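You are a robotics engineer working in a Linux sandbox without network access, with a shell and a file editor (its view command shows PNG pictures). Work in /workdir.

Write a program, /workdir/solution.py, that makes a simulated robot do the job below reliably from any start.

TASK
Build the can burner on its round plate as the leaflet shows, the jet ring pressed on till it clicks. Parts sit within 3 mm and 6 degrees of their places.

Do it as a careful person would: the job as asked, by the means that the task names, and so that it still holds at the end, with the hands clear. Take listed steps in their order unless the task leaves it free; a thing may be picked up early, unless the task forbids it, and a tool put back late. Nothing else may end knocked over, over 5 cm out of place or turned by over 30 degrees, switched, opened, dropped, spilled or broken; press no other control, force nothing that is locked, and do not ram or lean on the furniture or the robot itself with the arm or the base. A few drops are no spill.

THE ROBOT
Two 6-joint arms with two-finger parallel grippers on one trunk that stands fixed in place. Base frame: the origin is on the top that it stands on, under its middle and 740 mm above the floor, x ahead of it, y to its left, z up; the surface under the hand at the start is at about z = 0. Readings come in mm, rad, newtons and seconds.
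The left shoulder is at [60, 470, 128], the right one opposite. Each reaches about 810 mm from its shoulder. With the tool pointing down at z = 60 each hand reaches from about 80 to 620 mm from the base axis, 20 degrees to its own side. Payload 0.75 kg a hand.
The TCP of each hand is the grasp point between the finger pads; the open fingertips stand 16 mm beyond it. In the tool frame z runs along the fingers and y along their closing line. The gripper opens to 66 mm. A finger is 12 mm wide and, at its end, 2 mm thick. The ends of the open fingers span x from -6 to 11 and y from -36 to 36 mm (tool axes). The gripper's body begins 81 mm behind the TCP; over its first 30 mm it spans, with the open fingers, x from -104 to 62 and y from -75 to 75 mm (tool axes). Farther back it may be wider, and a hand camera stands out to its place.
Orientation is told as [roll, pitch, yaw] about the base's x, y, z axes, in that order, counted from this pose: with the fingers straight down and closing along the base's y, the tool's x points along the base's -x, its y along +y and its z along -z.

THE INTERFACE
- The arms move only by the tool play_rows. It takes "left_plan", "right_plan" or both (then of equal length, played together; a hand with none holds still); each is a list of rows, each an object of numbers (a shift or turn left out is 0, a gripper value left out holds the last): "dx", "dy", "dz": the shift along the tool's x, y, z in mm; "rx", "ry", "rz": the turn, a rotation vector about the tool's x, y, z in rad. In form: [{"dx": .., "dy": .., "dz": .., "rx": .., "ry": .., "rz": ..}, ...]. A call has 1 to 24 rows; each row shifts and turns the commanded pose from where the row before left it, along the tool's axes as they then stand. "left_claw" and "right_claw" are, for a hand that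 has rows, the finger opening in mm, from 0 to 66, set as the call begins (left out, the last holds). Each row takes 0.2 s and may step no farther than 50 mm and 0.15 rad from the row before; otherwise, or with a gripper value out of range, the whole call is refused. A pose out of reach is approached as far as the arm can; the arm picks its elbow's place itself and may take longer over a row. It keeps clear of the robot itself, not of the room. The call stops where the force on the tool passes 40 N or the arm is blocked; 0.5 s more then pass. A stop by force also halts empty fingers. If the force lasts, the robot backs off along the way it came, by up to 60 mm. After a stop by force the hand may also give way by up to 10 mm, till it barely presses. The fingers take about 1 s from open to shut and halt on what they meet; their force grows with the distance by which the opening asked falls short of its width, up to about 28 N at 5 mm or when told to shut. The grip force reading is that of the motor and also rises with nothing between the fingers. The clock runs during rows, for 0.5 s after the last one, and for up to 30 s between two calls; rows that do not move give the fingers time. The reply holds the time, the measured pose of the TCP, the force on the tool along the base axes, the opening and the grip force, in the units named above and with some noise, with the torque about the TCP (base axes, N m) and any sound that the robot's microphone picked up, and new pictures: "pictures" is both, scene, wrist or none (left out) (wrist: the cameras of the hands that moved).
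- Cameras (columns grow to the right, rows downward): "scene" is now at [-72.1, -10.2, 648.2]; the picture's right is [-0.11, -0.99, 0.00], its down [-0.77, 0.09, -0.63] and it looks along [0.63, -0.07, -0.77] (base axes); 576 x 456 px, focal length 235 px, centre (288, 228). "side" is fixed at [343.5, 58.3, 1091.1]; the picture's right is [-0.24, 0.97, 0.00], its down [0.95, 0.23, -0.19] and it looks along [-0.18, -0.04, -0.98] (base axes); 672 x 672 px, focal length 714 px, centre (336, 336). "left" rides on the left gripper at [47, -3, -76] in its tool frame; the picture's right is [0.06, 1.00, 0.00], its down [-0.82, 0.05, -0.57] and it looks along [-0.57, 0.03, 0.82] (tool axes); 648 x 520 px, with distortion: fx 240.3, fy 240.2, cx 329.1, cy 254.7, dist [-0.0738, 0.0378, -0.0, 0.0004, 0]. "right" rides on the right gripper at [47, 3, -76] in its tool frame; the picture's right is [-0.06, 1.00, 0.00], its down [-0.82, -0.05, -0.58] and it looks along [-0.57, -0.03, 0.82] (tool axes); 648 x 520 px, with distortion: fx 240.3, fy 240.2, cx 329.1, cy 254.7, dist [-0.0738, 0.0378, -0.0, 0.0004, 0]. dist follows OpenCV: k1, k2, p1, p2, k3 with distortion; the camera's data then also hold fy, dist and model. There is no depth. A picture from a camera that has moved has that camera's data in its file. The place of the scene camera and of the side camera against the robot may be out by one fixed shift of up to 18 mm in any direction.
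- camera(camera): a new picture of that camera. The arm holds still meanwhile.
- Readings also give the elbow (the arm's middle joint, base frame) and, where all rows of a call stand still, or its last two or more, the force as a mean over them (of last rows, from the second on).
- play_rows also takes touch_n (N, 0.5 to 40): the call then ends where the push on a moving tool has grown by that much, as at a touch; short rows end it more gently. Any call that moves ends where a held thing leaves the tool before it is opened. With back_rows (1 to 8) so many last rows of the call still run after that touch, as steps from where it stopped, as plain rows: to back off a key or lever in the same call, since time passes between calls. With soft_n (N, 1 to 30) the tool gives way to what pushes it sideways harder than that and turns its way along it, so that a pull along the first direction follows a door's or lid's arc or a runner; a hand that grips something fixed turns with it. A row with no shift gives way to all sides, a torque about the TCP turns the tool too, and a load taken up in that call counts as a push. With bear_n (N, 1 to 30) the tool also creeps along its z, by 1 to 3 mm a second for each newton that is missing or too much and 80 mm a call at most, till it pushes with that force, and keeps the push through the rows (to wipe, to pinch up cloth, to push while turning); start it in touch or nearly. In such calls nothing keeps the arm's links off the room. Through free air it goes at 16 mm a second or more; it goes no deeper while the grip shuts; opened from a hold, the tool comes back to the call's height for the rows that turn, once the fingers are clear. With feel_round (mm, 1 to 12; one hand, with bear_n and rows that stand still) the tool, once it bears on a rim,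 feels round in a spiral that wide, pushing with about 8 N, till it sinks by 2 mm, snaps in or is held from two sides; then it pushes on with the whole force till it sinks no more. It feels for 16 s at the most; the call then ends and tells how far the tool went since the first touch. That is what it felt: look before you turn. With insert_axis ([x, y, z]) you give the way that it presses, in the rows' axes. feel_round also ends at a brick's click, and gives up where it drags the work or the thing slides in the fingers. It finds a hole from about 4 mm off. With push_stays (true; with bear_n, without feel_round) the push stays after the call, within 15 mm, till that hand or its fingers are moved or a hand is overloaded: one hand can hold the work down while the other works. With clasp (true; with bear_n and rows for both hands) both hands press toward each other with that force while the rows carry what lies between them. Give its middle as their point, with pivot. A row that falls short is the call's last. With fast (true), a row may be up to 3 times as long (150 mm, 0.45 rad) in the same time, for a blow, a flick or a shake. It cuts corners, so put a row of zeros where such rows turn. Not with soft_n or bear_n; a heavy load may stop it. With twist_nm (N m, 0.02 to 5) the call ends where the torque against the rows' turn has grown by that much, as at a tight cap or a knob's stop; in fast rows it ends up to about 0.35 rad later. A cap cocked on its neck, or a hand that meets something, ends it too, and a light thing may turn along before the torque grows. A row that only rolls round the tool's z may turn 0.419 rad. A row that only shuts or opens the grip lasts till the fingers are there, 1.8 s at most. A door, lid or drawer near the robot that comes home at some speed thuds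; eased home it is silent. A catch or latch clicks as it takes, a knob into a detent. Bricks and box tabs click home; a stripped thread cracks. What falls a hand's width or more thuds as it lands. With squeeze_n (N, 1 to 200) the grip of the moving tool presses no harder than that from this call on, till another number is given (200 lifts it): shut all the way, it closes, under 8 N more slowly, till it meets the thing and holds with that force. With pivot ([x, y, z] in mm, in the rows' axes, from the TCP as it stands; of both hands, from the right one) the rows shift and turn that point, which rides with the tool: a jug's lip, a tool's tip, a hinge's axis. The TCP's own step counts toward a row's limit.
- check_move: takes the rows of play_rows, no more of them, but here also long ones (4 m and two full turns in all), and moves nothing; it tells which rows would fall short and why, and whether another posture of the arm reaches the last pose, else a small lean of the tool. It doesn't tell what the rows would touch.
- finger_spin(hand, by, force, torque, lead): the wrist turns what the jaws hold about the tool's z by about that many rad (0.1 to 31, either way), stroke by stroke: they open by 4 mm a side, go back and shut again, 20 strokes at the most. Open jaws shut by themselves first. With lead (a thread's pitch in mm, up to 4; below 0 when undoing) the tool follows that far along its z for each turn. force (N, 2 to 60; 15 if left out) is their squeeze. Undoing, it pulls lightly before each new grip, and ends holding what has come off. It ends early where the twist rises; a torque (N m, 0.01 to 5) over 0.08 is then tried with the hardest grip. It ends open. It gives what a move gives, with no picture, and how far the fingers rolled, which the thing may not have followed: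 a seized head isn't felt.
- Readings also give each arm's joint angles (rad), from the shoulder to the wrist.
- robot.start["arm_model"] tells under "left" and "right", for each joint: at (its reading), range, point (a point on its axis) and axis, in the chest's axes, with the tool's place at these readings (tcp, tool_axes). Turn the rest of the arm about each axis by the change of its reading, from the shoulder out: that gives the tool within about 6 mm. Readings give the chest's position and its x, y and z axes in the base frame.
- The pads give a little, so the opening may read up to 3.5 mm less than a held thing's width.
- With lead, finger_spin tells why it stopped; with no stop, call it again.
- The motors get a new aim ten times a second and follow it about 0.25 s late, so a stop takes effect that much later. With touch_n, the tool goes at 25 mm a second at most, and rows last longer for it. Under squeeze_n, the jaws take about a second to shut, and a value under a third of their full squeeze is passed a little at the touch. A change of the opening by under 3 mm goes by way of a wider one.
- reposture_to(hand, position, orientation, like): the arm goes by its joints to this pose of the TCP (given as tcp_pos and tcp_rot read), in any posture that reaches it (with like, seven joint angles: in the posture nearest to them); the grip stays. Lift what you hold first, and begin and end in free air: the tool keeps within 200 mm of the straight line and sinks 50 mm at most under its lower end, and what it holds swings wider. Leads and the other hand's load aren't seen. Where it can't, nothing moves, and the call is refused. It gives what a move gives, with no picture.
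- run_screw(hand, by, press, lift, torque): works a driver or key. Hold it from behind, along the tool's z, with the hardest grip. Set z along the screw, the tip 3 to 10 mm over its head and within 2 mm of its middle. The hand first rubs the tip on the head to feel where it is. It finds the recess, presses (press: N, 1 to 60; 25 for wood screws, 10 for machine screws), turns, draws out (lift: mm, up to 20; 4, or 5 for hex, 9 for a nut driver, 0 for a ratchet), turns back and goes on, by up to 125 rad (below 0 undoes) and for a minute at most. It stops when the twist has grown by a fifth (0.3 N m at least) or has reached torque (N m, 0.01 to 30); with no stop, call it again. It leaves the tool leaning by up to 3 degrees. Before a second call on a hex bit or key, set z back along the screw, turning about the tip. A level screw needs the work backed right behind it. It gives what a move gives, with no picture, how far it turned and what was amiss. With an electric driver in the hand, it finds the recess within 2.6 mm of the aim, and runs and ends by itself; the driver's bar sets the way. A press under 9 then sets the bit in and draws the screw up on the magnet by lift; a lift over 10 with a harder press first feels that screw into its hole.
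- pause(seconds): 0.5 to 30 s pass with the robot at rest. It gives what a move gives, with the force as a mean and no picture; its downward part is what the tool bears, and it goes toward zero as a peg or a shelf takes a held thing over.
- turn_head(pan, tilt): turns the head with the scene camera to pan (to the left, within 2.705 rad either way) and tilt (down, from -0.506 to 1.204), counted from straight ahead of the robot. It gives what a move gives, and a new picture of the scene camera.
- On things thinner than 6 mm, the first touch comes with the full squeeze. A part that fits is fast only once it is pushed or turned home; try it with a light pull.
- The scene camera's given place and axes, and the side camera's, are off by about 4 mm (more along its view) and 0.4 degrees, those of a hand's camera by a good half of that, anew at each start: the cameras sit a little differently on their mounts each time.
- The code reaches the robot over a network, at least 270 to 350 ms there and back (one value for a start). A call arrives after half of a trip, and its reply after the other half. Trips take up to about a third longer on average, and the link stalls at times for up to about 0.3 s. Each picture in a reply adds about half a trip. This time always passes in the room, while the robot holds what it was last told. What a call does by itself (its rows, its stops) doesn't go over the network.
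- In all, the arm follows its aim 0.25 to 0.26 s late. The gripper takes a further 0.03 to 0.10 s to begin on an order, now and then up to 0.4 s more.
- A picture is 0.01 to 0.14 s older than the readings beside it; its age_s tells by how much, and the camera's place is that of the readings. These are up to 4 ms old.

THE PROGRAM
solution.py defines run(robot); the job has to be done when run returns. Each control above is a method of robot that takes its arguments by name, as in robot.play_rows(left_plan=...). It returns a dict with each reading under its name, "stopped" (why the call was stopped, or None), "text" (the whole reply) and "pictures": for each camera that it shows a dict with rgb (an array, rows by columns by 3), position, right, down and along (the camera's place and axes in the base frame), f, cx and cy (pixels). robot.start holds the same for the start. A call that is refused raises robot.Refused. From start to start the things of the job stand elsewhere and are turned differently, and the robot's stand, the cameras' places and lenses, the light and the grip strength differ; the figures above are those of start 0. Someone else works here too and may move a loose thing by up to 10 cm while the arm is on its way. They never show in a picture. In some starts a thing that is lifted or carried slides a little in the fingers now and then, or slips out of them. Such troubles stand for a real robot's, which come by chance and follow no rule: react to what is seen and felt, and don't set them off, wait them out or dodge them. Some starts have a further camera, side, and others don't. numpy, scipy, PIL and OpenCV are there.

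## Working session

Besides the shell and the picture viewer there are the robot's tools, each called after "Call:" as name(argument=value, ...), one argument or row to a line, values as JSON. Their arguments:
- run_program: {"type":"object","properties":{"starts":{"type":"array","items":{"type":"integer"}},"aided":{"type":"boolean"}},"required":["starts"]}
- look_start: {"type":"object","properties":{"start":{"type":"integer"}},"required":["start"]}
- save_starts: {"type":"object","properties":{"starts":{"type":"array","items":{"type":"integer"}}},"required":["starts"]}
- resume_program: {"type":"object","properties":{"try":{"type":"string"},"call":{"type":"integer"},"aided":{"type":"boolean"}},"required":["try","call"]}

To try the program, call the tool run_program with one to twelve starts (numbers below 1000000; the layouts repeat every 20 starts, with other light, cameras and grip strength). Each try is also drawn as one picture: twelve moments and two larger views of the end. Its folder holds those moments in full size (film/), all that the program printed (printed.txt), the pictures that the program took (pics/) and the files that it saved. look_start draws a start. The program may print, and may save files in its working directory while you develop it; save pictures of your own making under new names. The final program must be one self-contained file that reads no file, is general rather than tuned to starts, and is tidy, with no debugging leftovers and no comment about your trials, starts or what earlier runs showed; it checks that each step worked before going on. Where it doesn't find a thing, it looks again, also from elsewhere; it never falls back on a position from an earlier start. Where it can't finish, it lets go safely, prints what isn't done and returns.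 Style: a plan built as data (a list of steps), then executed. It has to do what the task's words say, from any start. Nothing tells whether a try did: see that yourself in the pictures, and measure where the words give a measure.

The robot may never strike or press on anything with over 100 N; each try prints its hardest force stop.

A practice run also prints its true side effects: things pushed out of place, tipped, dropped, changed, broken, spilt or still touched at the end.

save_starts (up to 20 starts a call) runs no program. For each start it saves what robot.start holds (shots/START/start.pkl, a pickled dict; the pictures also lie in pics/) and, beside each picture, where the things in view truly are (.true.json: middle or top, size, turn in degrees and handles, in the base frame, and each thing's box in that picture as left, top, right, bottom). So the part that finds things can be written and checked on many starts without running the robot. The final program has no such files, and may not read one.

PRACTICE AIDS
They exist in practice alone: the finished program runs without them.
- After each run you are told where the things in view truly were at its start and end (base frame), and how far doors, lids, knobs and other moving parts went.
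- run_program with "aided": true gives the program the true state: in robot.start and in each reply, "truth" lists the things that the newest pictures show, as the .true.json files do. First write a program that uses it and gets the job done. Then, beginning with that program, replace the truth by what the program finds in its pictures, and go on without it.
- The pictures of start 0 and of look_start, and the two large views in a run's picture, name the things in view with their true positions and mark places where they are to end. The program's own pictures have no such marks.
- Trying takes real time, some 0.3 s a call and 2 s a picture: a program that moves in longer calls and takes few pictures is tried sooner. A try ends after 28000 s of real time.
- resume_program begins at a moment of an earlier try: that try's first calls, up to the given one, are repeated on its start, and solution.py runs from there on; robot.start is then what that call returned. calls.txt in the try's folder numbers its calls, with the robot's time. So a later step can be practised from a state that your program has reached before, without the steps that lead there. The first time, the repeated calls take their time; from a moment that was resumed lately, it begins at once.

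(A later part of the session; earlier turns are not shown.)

View /workdir/v/a.png

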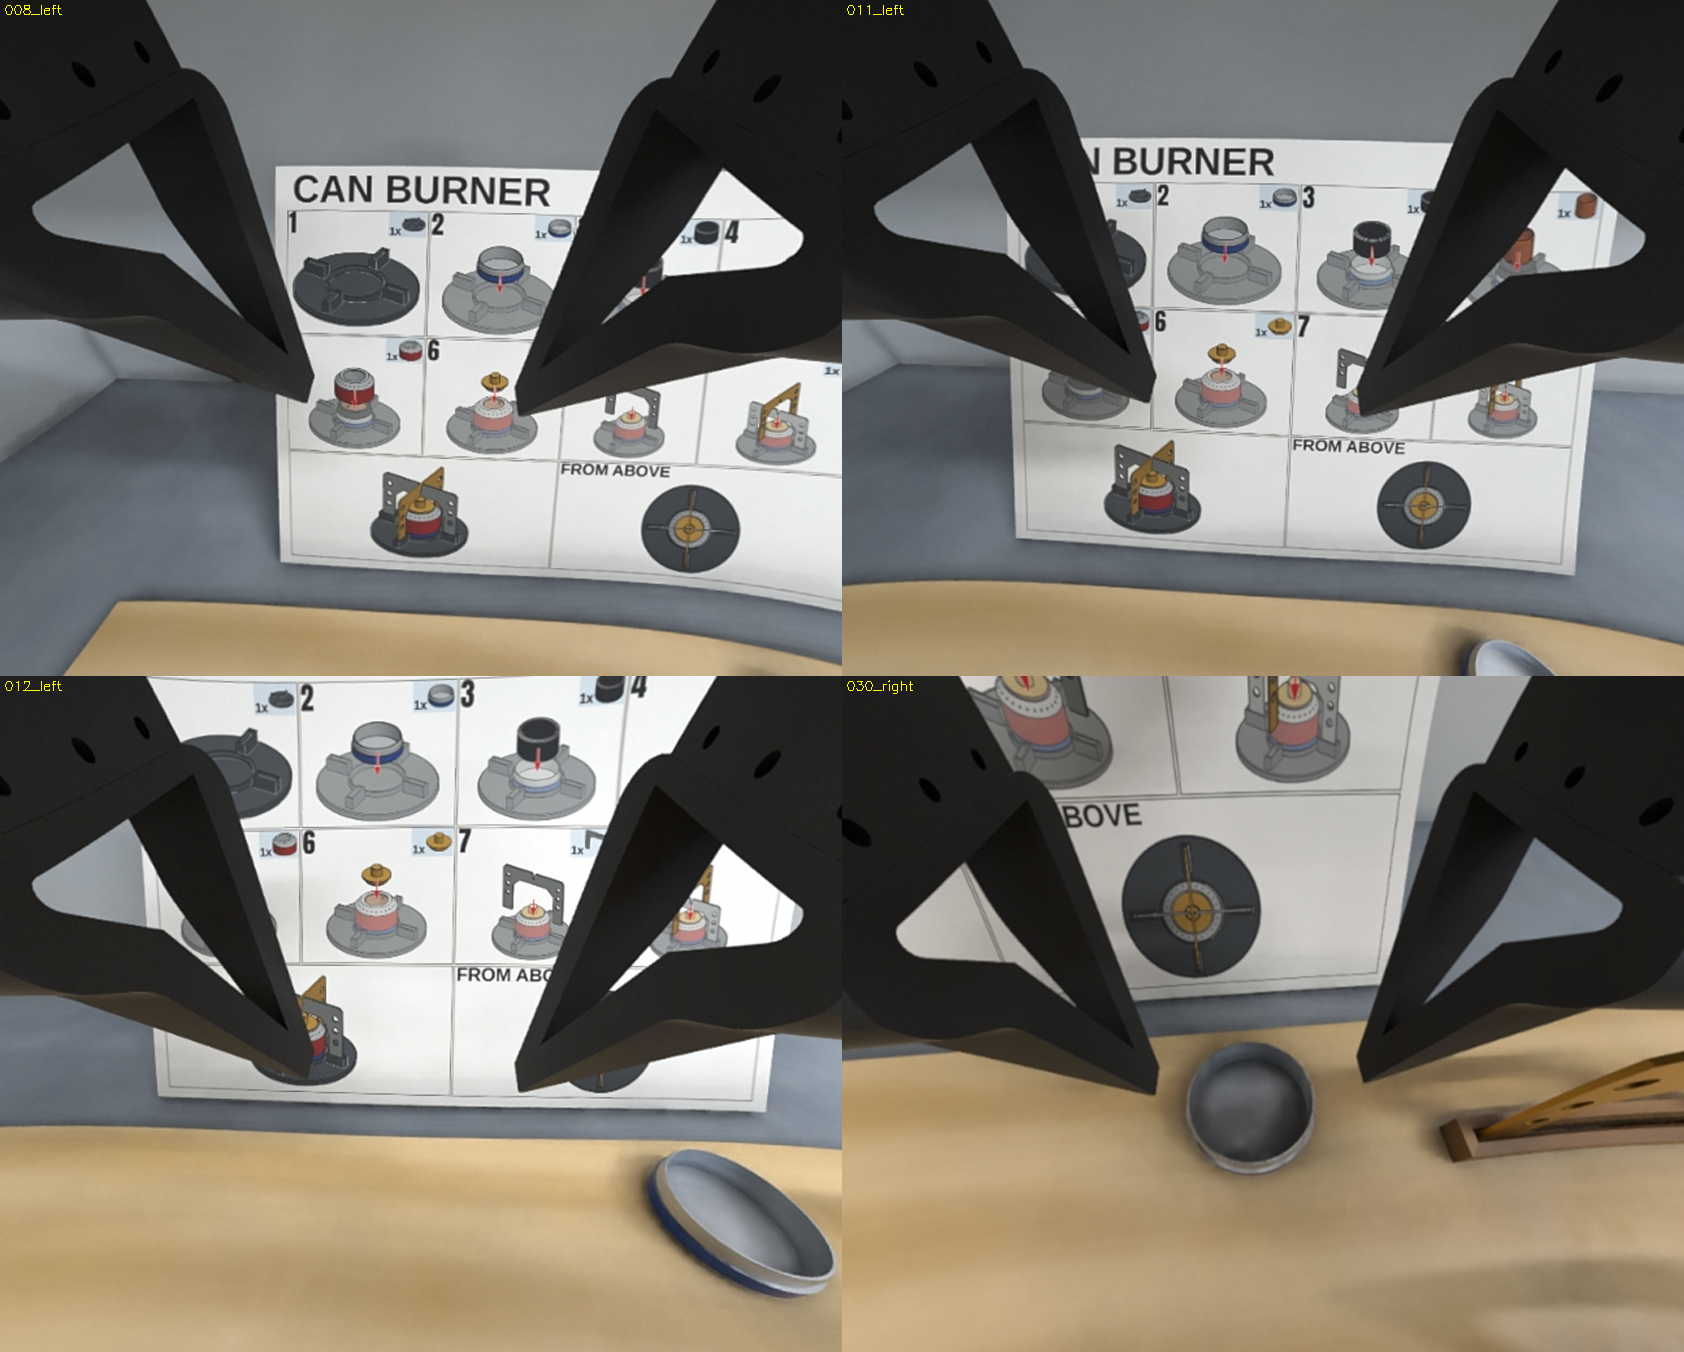

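View /workdir/v/b.png

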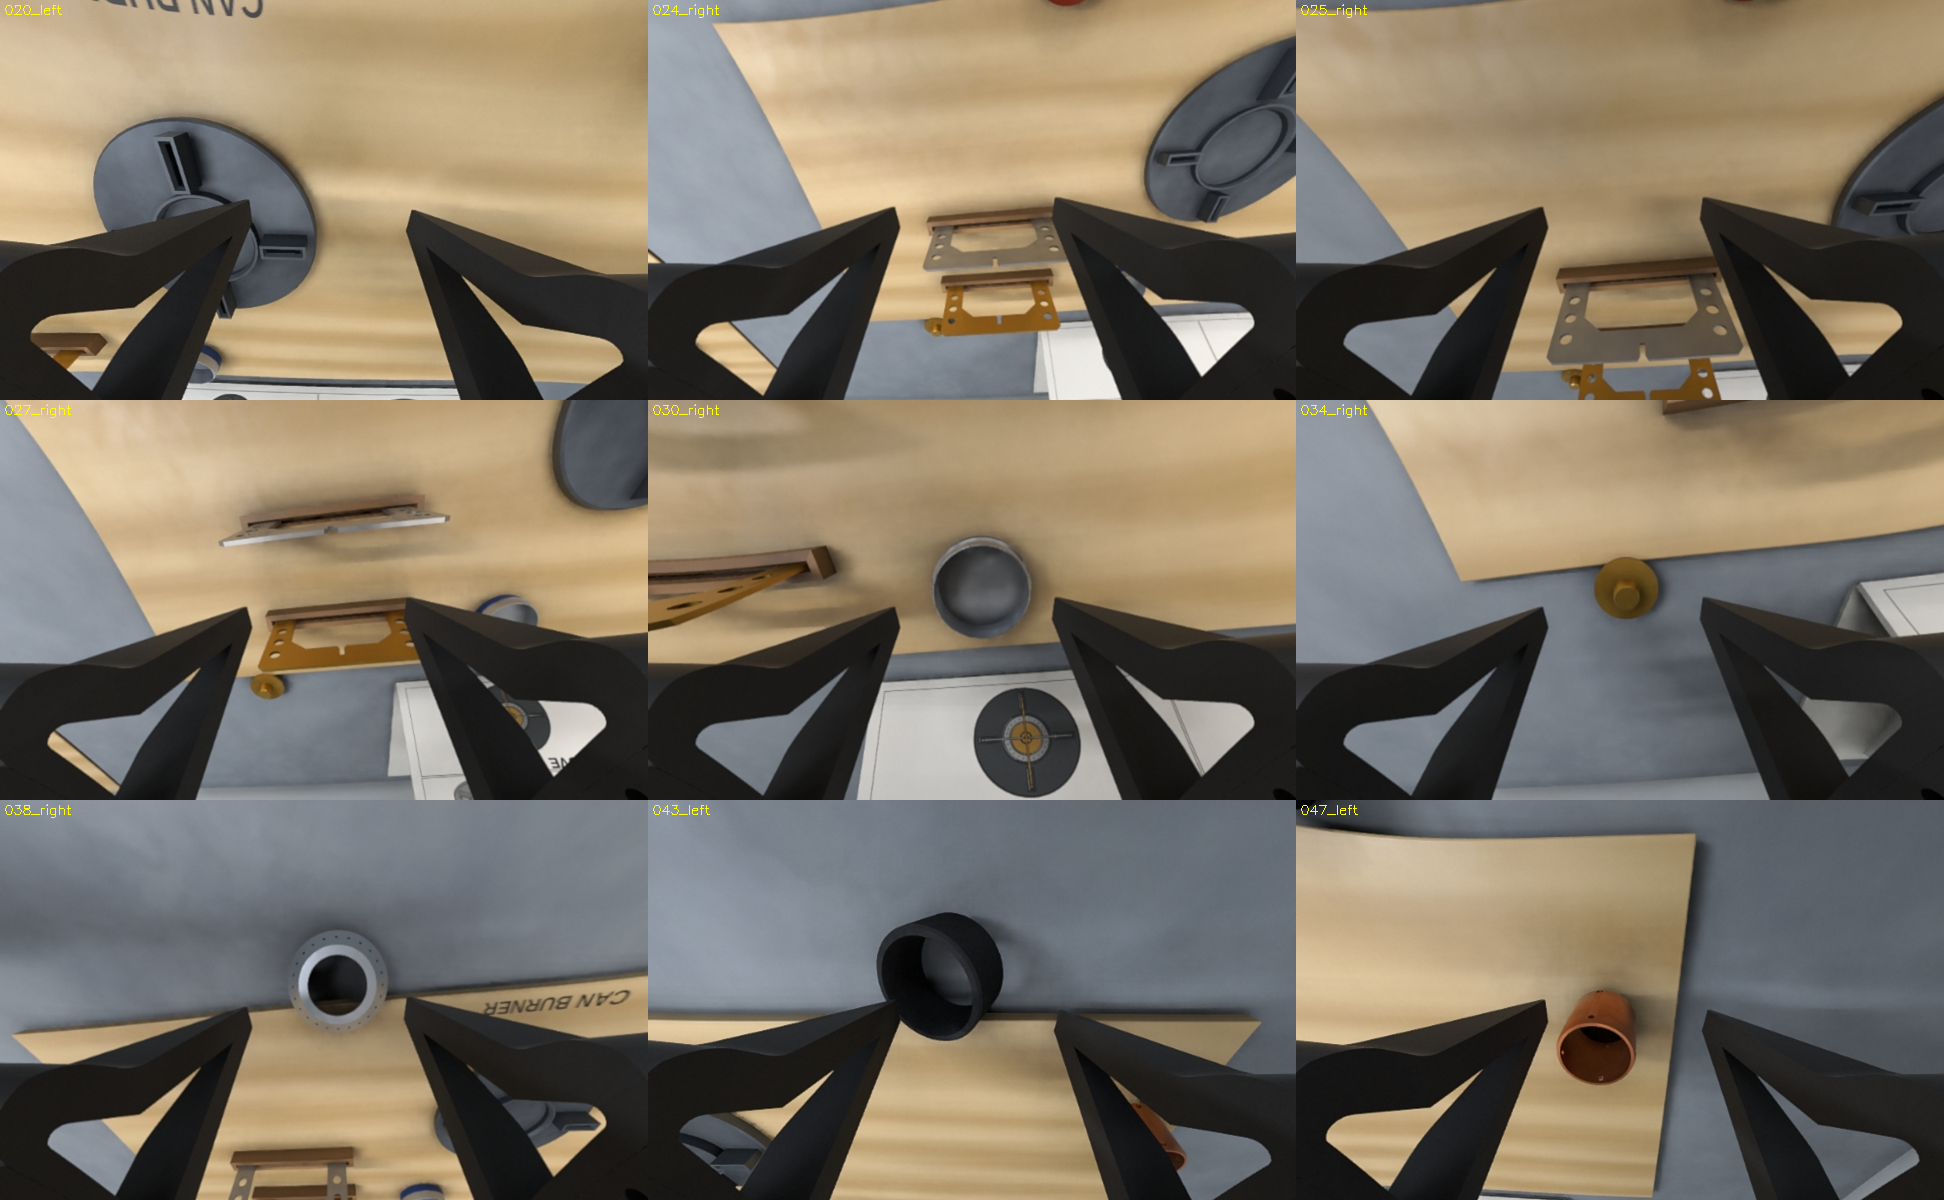

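```bash
cd /workdir; cat > lib1.py <<'E'
import numpy as np, cv2, pickle, json
from scipy.spatial.transform import Rotation as Rot
R0=np.diag([-1.,1.,-1.])
np.set_printoptions(precision=2,suppress=True,linewidth=200)
def rpy(r): return Rot.from_euler('xyz',r).as_matrix()@R0
def torpy(R): return Rot.from_matrix(R@R0).as_euler('xyz')
def Rz(a): c,s=np.cos(a),np.sin(a); return np.array([[c,-s,0],[s,c,0],[0,0,1.]])
def Ry(a): c,s=np.cos(a),np.sin(a); return np.array([[c,0,s],[0,1.,0],[-s,0,c]])
def Rx(a): c,s=np.cos(a),np.sin(a); return np.array([[1.,0,0],[0,c,-s],[0,s,c]])
def tool(yaw,lean=0,roll=0): return rpy(np.radians([roll,-lean,yaw]))
class Kin:
    def __init__(s,side):
        s.sg=1 if side=='right' else -1
        s.sh=np.array([60,-470*s.sg,128.1]); s.a=305.85; s.b=300.; s.h=199.7; s.k=0.19595
    def frames(s,q):
        A=Rz(q[0]); B=A@Ry(q[1]+s.k); C=A@Ry(q[1]+q[2]); D=C@Rz(q[3]); E=D@Ry(q[4]); F=E@Rz(q[5])
        e=s.sh+s.a*B[:,2]; w=e+s.b*C[:,2]; p=w+s.h*F[:,2]
        return p,F,np.array([s.sh,s.sh,e,w,w,w]),np.array([A[:,2],A[:,1],A[:,1],C[:,2],D[:,1],F[:,2]])
    def fk(s,q): return s.frames(q)[:2]
    def jac(s,q):
        p,R,pts,ax=s.frames(q); return np.vstack([np.cross(ax,p-pts).T,ax.T])
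    def ik(s,p,R):
        w=np.array(p)-s.h*R[:,2]-s.sh; d=np.linalg.norm(w)
        c=(d*d-s.a**2-s.b**2)/(2*s.a*s.b)
        if abs(c)>1: return None
        bend=np.arccos(c); q0=np.arctan2(w[1],w[0])
        up=np.arctan2(np.hypot(w[0],w[1]),w[2])-np.arctan2(s.b*np.sin(bend),s.a+s.b*c)
        q1=up-s.k; q2=bend+s.k
        M=(Rz(q0)@Ry(q1+q2)).T@R
        return np.array([q0,q1,q2,np.arctan2(M[1,2],M[0,2]),np.arccos(M[2,2]),np.arctan2(M[2,1],-M[2,0])])
    def fromread(s,j): return np.array([j[0]*s.sg,j[1],j[3],j[4]*s.sg,j[5],j[6]*s.sg])
LOG=[]
class Arm:
    def __init__(s,robot,side):
        s.robot=robot; s.side=side; s.K=Kin(side); s.take(robot.start); s.cp=s.p.copy(); s.cR=s.R.copy()
    def take(s,r):
        s.r=r; s.p=np.array(r[s.side+'_tcp_pos']); s.R=rpy(r[s.side+'_tcp_rot']); s.F=np.array(r[s.side+'_contact_force']); s.w=r[s.side+'_gripper_width']
    def rows(s,p,R,step=30,rstep=0.14):
        rv=Rot.from_matrix(s.cR.T@R).as_rotvec(); d=np.array(p)-s.cp
        n=max(1,int(np.ceil(max(np.linalg.norm(d)/step,np.linalg.norm(rv)/rstep))))
        out=[];Rc=s.cR.copy()
        for i in range(n):
            dl=Rc.T@d/n
            out.append(dict(zip(('dx','dy','dz','rx','ry','rz'),map(float,[*dl,*(rv/n)]))))
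            Rc=Rc@Rot.from_rotvec(rv/n).as_matrix()
        return out
    def go(s,p,R=None,step=30,claw=None,still=0,pics=None,tag=None,quiet=False,**kw):
        R=s.cR if R is None else R
        q=s.K.ik(p,R)
        if q is None or q[2]<0.5: print('skip',p); return
        rows=s.rows(p,R,step)+[{}]*still
        while rows:
            a={s.side+'_plan':rows[:24]}; rows=rows[24:]
            if claw is not None: a[s.side+'_claw']=claw
            if pics and not rows: a['pictures']=pics
            r=s.robot.play_rows(**a,**kw); s.take(r)
            if r['stopped']: break
        s.cp=np.array(p,float); s.cR=R
        LOG.append(dict(side=s.side,cp=s.cp,cR=R,r=r,tag=tag))
        if not quiet or r['stopped']: print(s.side,'t',r['time'],'cmd',s.cp,torpy(R),'got-cmd',s.p-s.cp,np.degrees(Rot.from_matrix(s.R@R.T).as_rotvec()),'F',s.F,'w',s.w,r['stopped'])
        if r['stopped']: s.cp=s.p.copy(); s.cR=s.R.copy()
        return r
def save(): pickle.dump(LOG,open('log.pkl','wb'))
E
cat lib1.py > solution.py; cat >> solution.py <<'E'
def run(robot):
    L=Arm(robot,'left');R=Arm(robot,'right')
    LOG.append(dict(side=None,r=robot.start,tag='start'))
    r=robot.check_move(right_plan=[{'dz':10}]); print(r)
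    r=robot.check_move(right_plan=[{'dx':-900}]); print(r)
    L.go([250,330,220],tool(-40))
    for k,(p,ln) in enumerate((([300,-30,110],10),([220,-260,130],0))):
        R.go(np.array(p)+[0,0,60],tool(45,ln)); R.go(p,tool(45,ln))
        q0=R.K.ik(R.cp,R.cR)
        for i in list(range(1,15))+list(range(13,-15,-1))+list(range(-13,8)):
            q=q0+i*np.array([.0015,.002,-.003,.003,.003,.003])
            R.go(*R.K.fk(q),tag=('step',k),quiet=True)
        for i in range(4): R.go(R.cp,tag=('step',k),still=5,quiet=True)
        R.go(np.array(p)+[0,0,60],tool(45,ln))
    save()
E
```

```text
(no output)
```

Call:
run_program(
  starts=[0,5],
)

```text
start 0: the program ran to its end; ended at 159 s after 143 calls; force stops 0; side effects: none; picture: runs/003_start0/film.png
truly, at the start (base frame, mm): blue fuel cup middle [452.0, -77.0, 18.0], turned 64.0 degrees; black felt wick middle [207.0, 198.0, 22.0], turned -5.0 degrees; copper inner wall middle [271.0, 321.0, 26.0], turned -178.0 degrees; brass filler plug middle [510.0, -305.0, 11.0], turned -63.0 degrees; steel pot support middle [355.0, -220.0, 48.0], turned -90.0 degrees; brass pot support middle [430.0, -220.0, 48.0], turned -90.0 degrees; red jet ring middle [177.0, -158.0, 21.0], turned -20.0 degrees; steel priming plate middle [309.0, -20.0, 20.0], turned -90.0 degrees; can burner board middle [344.0, -20.0, 12.0], turned -90.0 degrees; can burner leaflet middle [617.0, 46.0, 133.0], turned -90.0 degrees
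truly, at the end (base frame, mm): blue fuel cup middle [452.0, -77.0, 18.0], turned 64.0 degrees; black felt wick middle [207.0, 198.0, 22.0], turned -5.0 degrees; copper inner wall middle [271.0, 321.0, 26.0], turned -178.0 degrees; brass filler plug middle [510.0, -305.0, 11.0], turned -63.0 degrees; steel pot support middle [355.0, -220.0, 48.0], turned -90.0 degrees; brass pot support middle [430.0, -220.0, 48.0], turned -90.0 degrees; red jet ring middle [177.0, -158.0, 21.0], turned -20.0 degrees; steel priming plate middle [309.0, -20.0, 20.0], turned -90.0 degrees; can burner board middle [344.0, -20.0, 12.0], turned -90.0 degrees
{'stopped': None, 'text': 'every row is in reach', 'every row is in reach': '', 'pictures': {}}
{'stopped': None, 'text': 'right hand would fall short: row 1 (row 1: the arm is stretched; short by 731.0 mm and 0.0 rad; no clear posture reaches the last pose from here)', 'right hand would fall short': 'row 1 (row 1: the arm is stretched; short by 731.0 mm and 0.0 rad; no clear posture reaches the last pose from here)', 'pictures': {}}
left t 2.8 cmd [250. 330. 220.] [ 0.   0.  -0.7] got-cmd [ 1.9 -1.9  0.2] [-0.32 -0.11  0.18] F [ 5.1 -4.4  2.4] w 66.0 None
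right t 4.9 cmd [300. -30. 170.] [ 0.   -0.17  0.79] got-cmd [-2.7 -3.9 -0.7] [-0.55  0.31 -0.45] F [ -6.8 -10.7  -2.1] w 66.0 None
right t 6.1 cmd [300. -30. 110.] [ 0.   -0.17  0.79] got-cmd [-0.1  0.6  5.9] [0.14 0.02 0.11] F [-0.6  1.2  4.1] w 66.0 None
right t 80.9 cmd [300. -30. 170.] [ 0.   -0.17  0.79] got-cmd [ -1.4  -0.7 -13.5] [-1.19  0.79 -0.13] F [ 1.1  3.5 -5.8] w 66.0 None
right t 83.5 cmd [ 220. -260.  190.] [0.   0.   0.79] got-cmd [ 0.   2.  -2.5] [ 0.32 -0.49 -0.02] F [4.8 7.  1.9] w 66.0 None
right t 84.7 cmd [ 220. -260.  130.] [0.   0.   0.79] got-cmd [-0.4  0.2  2.7] [ 0.69 -0.69  0.09] F [1.  1.7 3.9] w 66.0 None
right t 158.7 cmd [ 220. -260.  190.] [0.   0.   0.79] got-cmd [-3.2  1.7 -4.9] [-0.57  0.24  0.09] F [-0.2  1.9 -5.4] w 66.0 None

start 5: the program ran to its end; ended at 159 s after 143 calls; force stops 0; side effects: none; picture: runs/003_start5/film.png
truly, at the start (base frame, mm): blue fuel cup middle [174.0, 132.0, 14.0], turned -42.0 degrees; black felt wick middle [294.0, 317.0, 22.0], turned -86.0 degrees; copper inner wall middle [217.0, 253.0, 26.0], turned 42.0 degrees; brass filler plug middle [179.0, -23.0, 11.0], turned 22.0 degrees; steel pot support middle [355.0, -220.0, 48.0], turned -90.0 degrees; brass pot support middle [430.0, -220.0, 48.0], turned -90.0 degrees; red jet ring middle [239.0, -154.0, 24.0], turned 57.0 degrees; steel priming plate middle [309.0, -20.0, 20.0], turned -90.0 degrees; can burner board middle [344.0, -20.0, 12.0], turned -90.0 degrees; can burner leaflet middle [607.0, -8.0, 133.0], turned -90.0 degrees
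truly, at the end (base frame, mm): blue fuel cup middle [174.0, 132.0, 14.0], turned -42.0 degrees; black felt wick middle [294.0, 317.0, 22.0], turned -86.0 degrees; copper inner wall middle [217.0, 253.0, 26.0], turned 42.0 degrees; brass filler plug middle [179.0, -23.0, 11.0], turned 22.0 degrees; steel pot support middle [355.0, -220.0, 48.0], turned -90.0 degrees; brass pot support middle [430.0, -220.0, 48.0], turned -90.0 degrees; red jet ring middle [239.0, -154.0, 24.0], turned 57.0 degrees; steel priming plate middle [309.0, -20.0, 20.0], turned -90.0 degrees; can burner board middle [344.0, -20.0, 12.0], turned -90.0 degrees
{'stopped': None, 'text': 'every row is in reach', 'every row is in reach': '', 'pictures': {}}
{'stopped': None, 'text': 'right hand would fall short: row 1 (row 1: the arm is stretched; short by 769.0 mm and 0.0 rad; no clear posture reaches the last pose from here)', 'right hand would fall short': 'row 1 (row 1: the arm is stretched; short by 769.0 mm and 0.0 rad; no clear posture reaches the last pose from here)', 'pictures': {}}
left t 2.6 cmd [250. 330. 220.] [ 0.   0.  -0.7] got-cmd [ 1.8 -1.3  0.5] [-0.33 -0.4   0.24] F [ 6.3 -4.5  3. ] w 66.0 None
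right t 4.6 cmd [300. -30. 170.] [ 0.   -0.17  0.79] got-cmd [-0.3 -2.   5.2] [ 0.46 -0.31 -0.35] F [-1.2 -1.4  3.4] w 66.0 None
right t 5.8 cmd [300. -30. 110.] [ 0.   -0.17  0.79] got-cmd [ 0.1 -0.3  6.2] [ 0.5  -0.51 -0.19] F [2.1 1.4 3.7] w 66.0 None
right t 80.9 cmd [300. -30. 170.] [ 0.   -0.17  0.79] got-cmd [ -2.2   0.8 -14.2] [-1.35  0.8  -0.14] F [ 0.3  1.2 -6.5] w 66.0 None
right t 83.5 cmd [ 220. -260.  190.] [0.   0.   0.79] got-cmd [3.3 3.3 2.1] [ 0.49 -0.65 -0.02] F [5.3 7.5 1.9] w 66.0 None
right t 84.8 cmd [ 220. -260.  130.] [0.   0.   0.79] got-cmd [3.  1.8 6.2] [ 0.77 -0.77  0.21] F [1.  0.8 4.4] w 66.0 None
right t 159.3 cmd [ 220. -260.  190.] [0.   0.   0.79] got-cmd [-3.2 -0.4 -5.2] [-0.12  0.28  0.15] F [-0.2  0.9 -5.1] w 66.0 None
```

```bash
cd /workdir; ls runs/003_start0; python3 -c "import matplotlib" ; python3 -c "help('modules')" 2>/dev/null | tr -s ' \n' ' ' | grep -o -w -E "torch|sklearn|numba|skimage|mujoco|PIL|pyflakes|black"; which gcc cc
cat > plot.py <<'E'
import numpy as np,cv2
COL=[(200,0,0),(0,0,220),(0,150,0),(0,140,255),(200,0,200),(150,150,0),(0,0,0),(120,120,120)]
def panel(series,title='',w=300,h=220,line=True):
    im=np.full((h,w,3),255,np.uint8)
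    X=np.concatenate([np.ravel(s[0]) for s in series]);Y=np.concatenate([np.ravel(s[1]) for s in series])
    x0,x1,y0,y1=np.nanmin(X),np.nanmax(X),np.nanmin(Y),np.nanmax(Y)
    f=lambda x,y:(int(10+(x-x0)/(x1-x0+1e-12)*(w-20)),int(h-20-(y-y0)/(y1-y0+1e-12)*(h-40)))
    if y0<0<y1: cv2.line(im,f(x0,0),f(x1,0),(200,200,200))
    if x0<0<x1: cv2.line(im,f(0,y0),f(0,y1),(200,200,200))
    for k,s in enumerate(series):
        P=[f(x,y) for x,y in zip(s[0],s[1]) if np.isfinite(x+y)]
        for i,p in enumerate(P):
            cv2.circle(im,p,2,COL[k%8],-1)
            if i and line: cv2.line(im,P[i-1],p,COL[k%8])
    cv2.putText(im,title+' y %.3g..%.3g'%(y0,y1),(3,12),0,0.4,(0,0,0));cv2.putText(im,'x %.3g..%.3g'%(x0,x1),(3,h-4),0,0.4,(0,0,0))
    cv2.rectangle(im,(0,0),(w-1,h-1),(0,0,0))
    return im
def grid(ims,cols,out):
    ims=list(ims)
    h=max(i.shape[0] for i in ims);w=max(i.shape[1] for i in ims)
    ims=[cv2.copyMakeBorder(i,0,h-i.shape[0],0,w-i.shape[1],0) for i in ims]
    while len(ims)%cols: ims.append(ims[0]*0)
    cv2.imwrite(out,np.vstack([np.hstack(ims[i:i+cols]) for i in range(0,len(ims),cols)]))
E
cat > an1.py <<'E'
from lib1 import *; from plot import *
ims=[];ims2=[]
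K=Kin('right')
for st in (0,5):
  log=pickle.load(open(f'runs/003_start{st}/log.pkl','rb'))
  for k in (0,1):
    E=[e for e in log if e['tag']==('step',k)]
    qc=np.array([K.ik(e['cp'],e['cR']) for e in E])
    q=np.array([K.ik(e['r']['right_tcp_pos'],rpy(e['r']['right_tcp_rot'])) for e in E])
    qr=np.array([K.fromread(e['r']['right_joint angles']) for e in E])
    print((q-qr).mean(0)*1e3,(q-qr).std(0)*1e3)
    tau=np.array([K.jac(a).T@np.r_[np.array(e['r']['right_contact_force'])/1000,e['r']['right_wrist_torque']] for a,e in zip(q,E)])
    for j in range(6):
        ims.append(panel([((qc[:,j]-qc[0,j])*1e3,(qr[:,j]-qc[0,j])*1e3)],f's{st} p{k} j{j}'))
        ims2.append(panel([((qc[:,j]-qr[:,j])*1e3,tau[:,j])],f'tau s{st} p{k} j{j}'))
grid(ims+ims2[:12],6,'v/a.png')
E
python3 an1.py
```

```text
calls.txt
film
film.png
log.pkl
pics
printed.txt
solution.py
PIL
mujoco
[ 0.04 -0.14  0.6  -0.31 -1.26  0.94] [0.61 0.85 0.96 1.07 1.04 1.04]
[-0.12 -0.18  0.39 -0.12 -0.88  0.89] [0.89 0.9  0.86 0.72 0.94 1.32]
[-0.04 -0.01  0.62 -0.28 -1.29  0.77] [0.67 0.74 1.17 0.9  0.92 1.1 ]
[-0.02  0.21  0.27 -0.18 -0.85  1.02] [0.88 0.8  0.8  0.83 0.82 1.  ]Traceback (most recent call last):
  File "<string>", line 1, in <module>
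    import matplotlib
ModuleNotFoundError: No module named 'matplotlib'
which: no gcc in (/usr/local/sbin:/usr/local/bin:/usr/sbin:/usr/bin:/sbin:/bin)
which: no cc in (/usr/local/sbin:/usr/local/bin:/usr/sbin:/usr/bin:/sbin:/bin)
```

View /workdir/v/a.png

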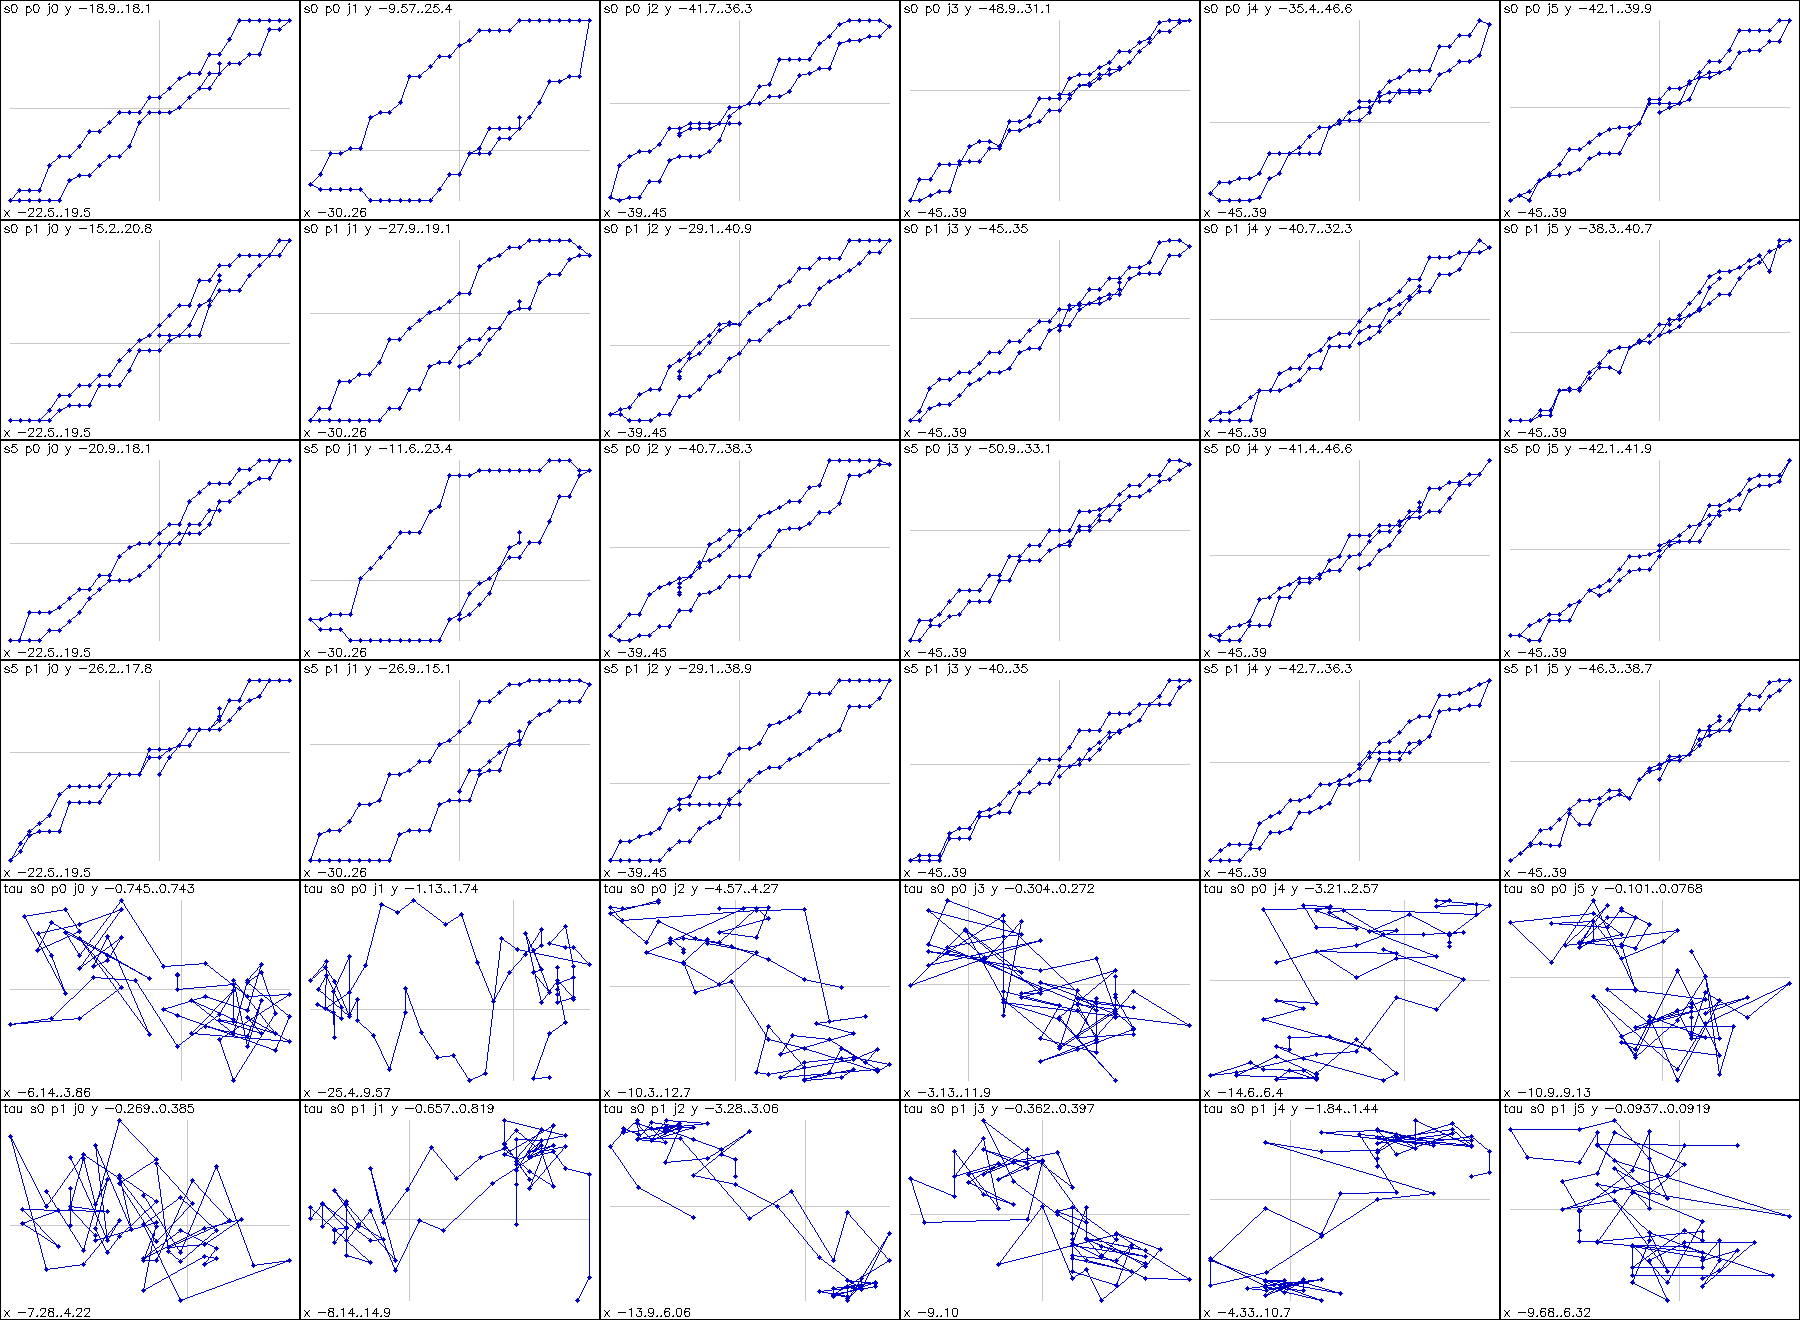

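```bash
cd /workdir; cat > an1.py <<'E'
from lib1 import *; from plot import *
ims=[];ims2=[]
K=Kin('right')
for st in (0,5):
  log=pickle.load(open(f'runs/003_start{st}/log.pkl','rb'))
  for k in (0,1):
    E=[e for e in log if e['tag']==('step',k)]
    qc=np.array([K.ik(e['cp'],e['cR']) for e in E])
    q=np.array([K.ik(e['r']['right_tcp_pos'],rpy(e['r']['right_tcp_rot'])) for e in E])
    for j in range(6):
        ims.append(panel([((qc[:,j]-qc[0,j])*1e3,(q[:,j]-qc[:,j])*1e3)],f's{st} p{k} j{j}'))
    if st==0 and k==0:
      for e,a,b in list(zip(E,q,qc))[::1][:40]: print(np.array(e['r']['right_tcp_pos'])-e['cp'],(a-q[0])*1e3,e['r']['right_contact_force'],e['r']['right_wrist_torque'])
grid(ims,6,'v/a.png')
E
python3 an1.py
```

```text
[ 0.76 -0.06  3.96] [0. 0. 0. 0. 0. 0.] [-0.6, -2.3, 2.6] [-0.12, 0.17, -0.02]
[ 2.12 -0.91  3.21] [ 0.03  2.61 -1.35 -1.74  1.39  2.73] [-1.2, -3.8, 2.8] [-0.17, 0.18, 0.0]
[ 2.09 -1.06  3.07] [ 0.81  1.96  0.73  2.86 -1.52  3.78] [-2.7, -5.7, 0.8] [0.02, -0.15, 0.08]
[ 2.16 -1.01  3.32] [ 3.49  2.75 -0.88  2.4  -0.56  6.56] [-3.1, -7.9, 0.6] [0.01, -0.08, 0.04]
[ 1.63 -1.76  1.47] [ 5.07  7.22 -2.24  5.95  4.64 14.84] [-4.1, -7.5, -0.8] [0.08, -0.16, 0.04]
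[ 1.61 -2.4   1.52] [ 5.9   6.52 -0.97  9.24  5.08 16.43] [-4.8, -10.7, -1.1] [0.18, -0.19, 0.03]
[ 1.79 -2.25  1.87] [ 8.35  7.65 -3.48  9.2   6.47 16.83] [-3.4, -7.8, -0.5] [0.19, -0.18, 0.06]
[ 1.37 -2.29  0.52] [10.78 10.15 -2.68 11.53  5.52 20.49] [-5.3, -11.4, -1.1] [0.05, -0.13, 0.05]
[ 1.56 -1.93  1.06] [10.56 13.52 -9.94 19.27 12.   25.19] [-5.7, -12.6, -2.6] [0.17, -0.21, 0.03]
[ 1.35 -1.56  0.71] [ 12.32  15.66 -11.84  23.45  12.37  27.4 ] [-5.9, -12.8, -2.1] [0.18, -0.24, 0.09]
[ 1.75 -2.4   1.25] [ 12.64  16.2  -14.48  25.77  17.91  27.88] [-5.2, -12.0, -2.0] [0.17, -0.24, 0.01]
[ 0.84 -1.83  0.69] [ 16.72  17.86 -14.83  27.51  16.95  31.33] [-5.3, -12.1, -1.9] [0.17, -0.17, 0.03]
[ 1.44 -2.16  1.03] [ 15.94  19.73 -18.86  33.03  21.46  29.59] [-5.1, -10.1, -1.3] [0.1, -0.15, 0.01]
[ 2.15 -1.78  0.97] [ 17.88  28.27 -32.83  32.48  35.32  40.73] [-5.4, -11.8, -2.0] [0.27, -0.15, 0.05]
[ 0.64 -0.86  1.03] [ 18.82  28.12 -33.27  32.35  35.93  41.69] [-4.9, -11.8, -2.4] [0.26, -0.2, 0.01]
[0.14 0.87 0.59] [ 18.3   28.09 -31.59  33.15  27.8   33.83] [1.8, 3.9, 2.2] [-0.17, 0.02, 0.0]
[-0.95  1.5   0.35] [ 18.85  28.95 -32.79  31.45  29.79  35.  ] [1.0, 2.7, 2.1] [0.07, 0.1, -0.06]
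[-0.85  0.84 -1.69] [ 18.86  29.44 -27.12  22.29  25.85  36.46] [2.9, 4.7, 1.7] [-0.17, 0.18, -0.01]
[-1.64  1.27 -2.04] [ 18.01  29.13 -25.93  22.4   24.95  35.61] [3.8, 6.4, 1.7] [-0.18, 0.19, -0.05]
[-1.53  0.81 -4.48] [ 15.57  28.42 -16.74  20.22  15.26  25.32] [6.1, 11.1, 0.7] [-0.21, 0.21, -0.06]
[-0.91  0.75 -4.53] [ 11.61  28.49 -17.2   20.82  15.52  21.16] [4.8, 9.5, -0.6] [-0.21, 0.2, -0.04]
[-0.89  0.9  -4.88] [ 11.06  28.33 -16.1   15.54  14.28  19.61] [4.0, 9.6, 0.0] [-0.14, 0.16, -0.03]
[ 0.03  0.84 -4.83] [  7.76  26.73 -13.8   12.85  10.27  15.36] [6.4, 10.8, 1.9] [-0.22, 0.2, -0.06]
[-0.64  1.29 -5.18] [  8.15  26.72 -13.01   9.12   9.7   12.22] [4.4, 10.4, 0.5] [-0.04, 0.13, -0.05]
[-0.91  1.64 -6.33] [ 7.2  26.74 -9.4   6.75  4.72 10.36] [6.2, 12.6, 0.2] [-0.2, 0.21, -0.03]
[-1.78  0.69 -9.59] [ 5.33 26.02  2.22  6.51 -4.05  9.1 ] [7.8, 15.8, -0.8] [-0.2, 0.15, -0.04]
[-0.84  0.14 -9.54] [ 3.35 23.2   6.65 -1.09 -8.54  3.27] [7.0, 15.1, -0.2] [-0.22, 0.16, -0.08]
[-1.8  0.7 -9.5] [ 3.09 22.64  6.87 -1.36 -8.11  5.08] [4.2, 8.6, -2.4] [0.11, 0.0, -0.02]
[-1.36  0.76 -9.46] [-0.16 22.78  5.96 -1.48 -7.38 -7.02] [6.6, 15.1, -1.0] [-0.17, 0.16, -0.05]
[-0.81  0.72 -9.22] [  0.11  20.47   9.06 -12.1  -11.3   -7.4 ] [7.2, 15.5, 0.5] [-0.19, 0.19, -0.04]
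[-1.56  1.08 -9.08] [ -0.72  18.85  10.77 -12.31 -12.39  -8.12] [7.6, 15.8, -0.3] [-0.19, 0.22, -0.02]
[-1.4   1.24 -9.14] [ -3.61  17.5   12.83 -11.83 -15.37  -9.1 ] [7.3, 14.6, -0.4] [-0.22, 0.23, -0.06]
[-0.55  0.51 -8.91] [ -4.22  13.04  19.62 -23.4  -21.76 -11.67] [8.6, 15.4, -0.1] [-0.21, 0.18, -0.04]
[-1.39  1.28 -9.17] [ -4.73  13.34  19.47 -22.98 -22.1  -14.3 ] [7.1, 15.3, -0.4] [-0.19, 0.22, -0.04]
[-1.32  1.15 -9.44] [ -7.7   12.47  21.23 -22.51 -23.21 -17.35] [5.3, 12.3, -1.5] [-0.07, 0.15, -0.05]
[-2.05  1.22 -9.11] [ -8.45   9.28  24.91 -23.77 -25.51 -19.46] [7.3, 15.1, -1.1] [-0.15, 0.14, -0.06]
[-2.18  0.49 -9.67] [ -8.76   4.5   34.75 -31.5  -33.87 -23.93] [7.9, 15.4, -0.2] [-0.18, 0.16, -0.06]
[-2.    0.57 -9.74] [-11.73   4.23  34.85 -30.97 -33.95 -27.09] [6.7, 14.2, -1.4] [-0.1, 0.13, -0.07]
[-1.12  0.05 -9.72] [-15.81   3.58  35.25 -32.35 -33.46 -30.55] [7.5, 13.6, -1.9] [-0.09, 0.1, -0.07]
[-0.84  0.52 -9.39] [-15.77   2.06  36.77 -39.73 -37.   -36.09] [6.9, 13.2, -1.2] [-0.17, 0.19, -0.06]
```

View /workdir/v/a.png

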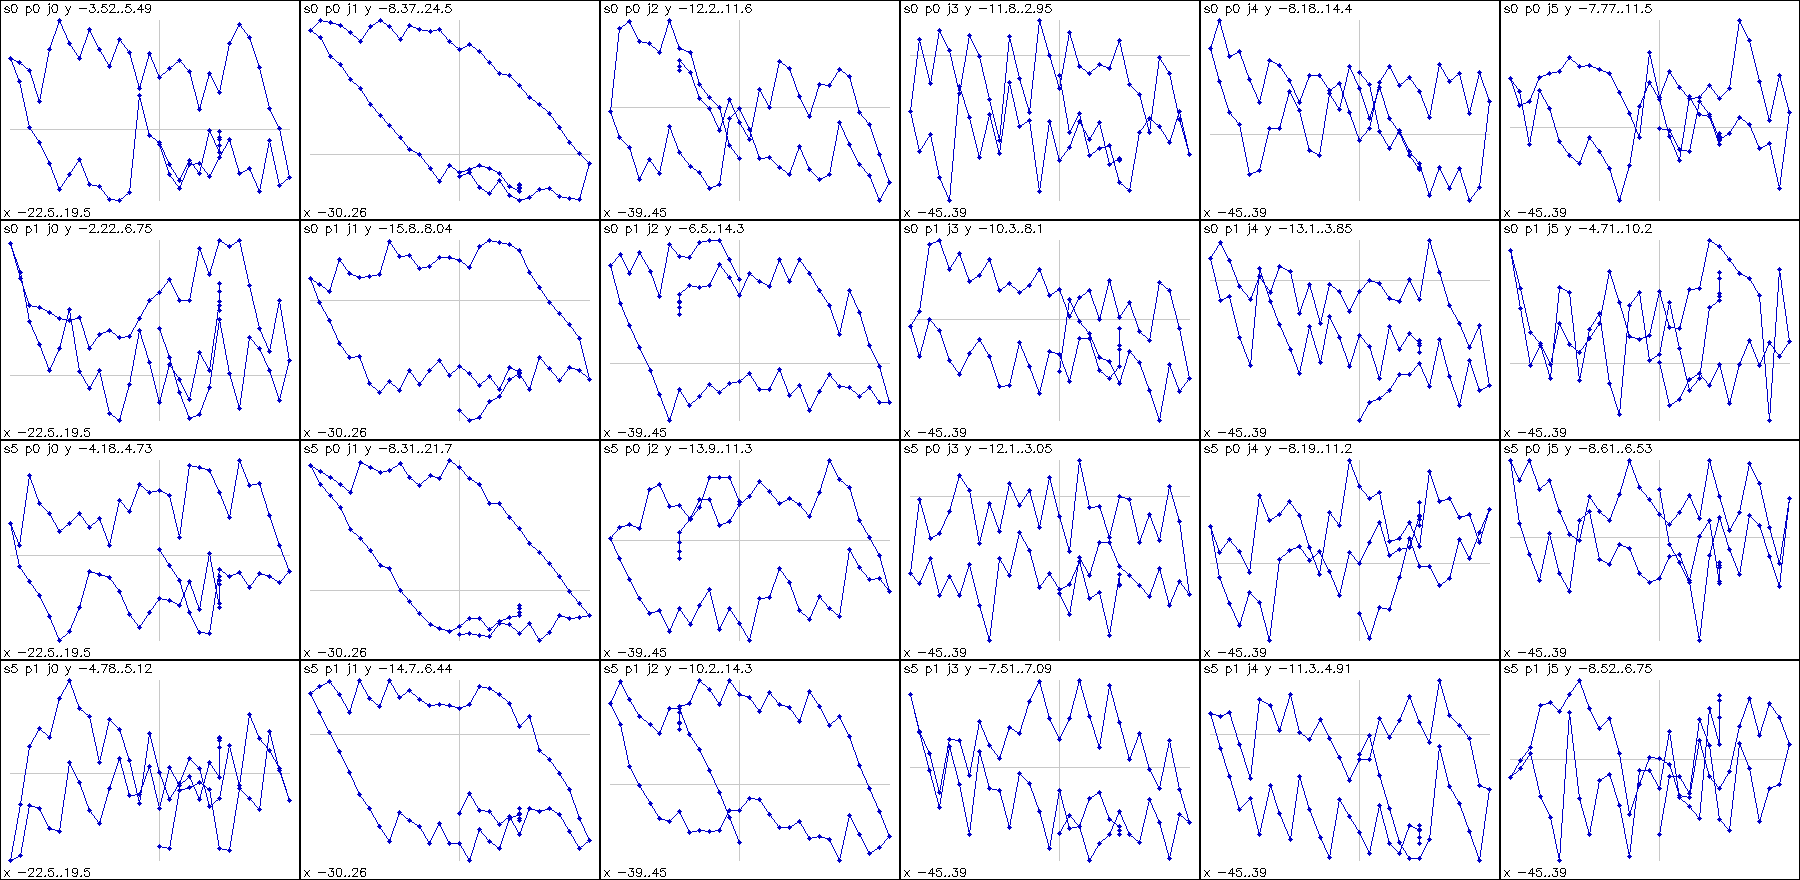

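```bash
cd /workdir; cat lib1.py > solution.py; cat >> solution.py <<'E'
def run(robot):
    L=Arm(robot,'left');R=Arm(robot,'right')
    LOG.append(dict(side=None,r=robot.start,tag='start'))
    T={t['name']:np.array(t['centre']) for t in robot.start['truth']}
    P=T['steel priming plate']
    rng=np.random.default_rng(1)
    L.go([250,330,220],tool(-40));R.go([250,-330,220],tool(40))
    for A in (R,L):
        sg=A.K.sg
        n=0
        while n<22:
            yaw=sg*rng.uniform(-15,110) if n<18 else sg*rng.uniform(130,200); lean=rng.uniform(-5,35) if n<18 else rng.uniform(-30,0); roll=rng.uniform(-12,12)
            Rt=tool(yaw,lean,roll)
            d=rng.uniform(115,170) if n%2 else rng.uniform(170,280)
            a=np.radians(rng.uniform(5,30)); b=rng.uniform(-.1,.1) if n%2 else rng.uniform(-.5,.5)
            v=np.array([47,0,-76])+d*np.array([-np.sin(a),b,np.cos(a)])
            p=P-Rt@v
            q=A.K.ik(p,Rt)
            if q is None or q[2]<.55 or p[2]<75 or (p[2]<135 and p[1]<P[1]-70) or abs(q[5])>2.9 or np.hypot(*(p-100*Rt[:,2])[:2])<170: continue
            A.go(np.r_[A.cp[:2],max(A.cp[2],140)],quiet=True)
            A.go(p,Rt,pics='wrist',still=2,tag='plate',quiet=True); n+=1
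        A.go(A.cp+[0,-30*sg,50],quiet=True)
        A.go([250,-330*sg,220],tool(40*sg))
    save()
E
```

```text
(no output)
```

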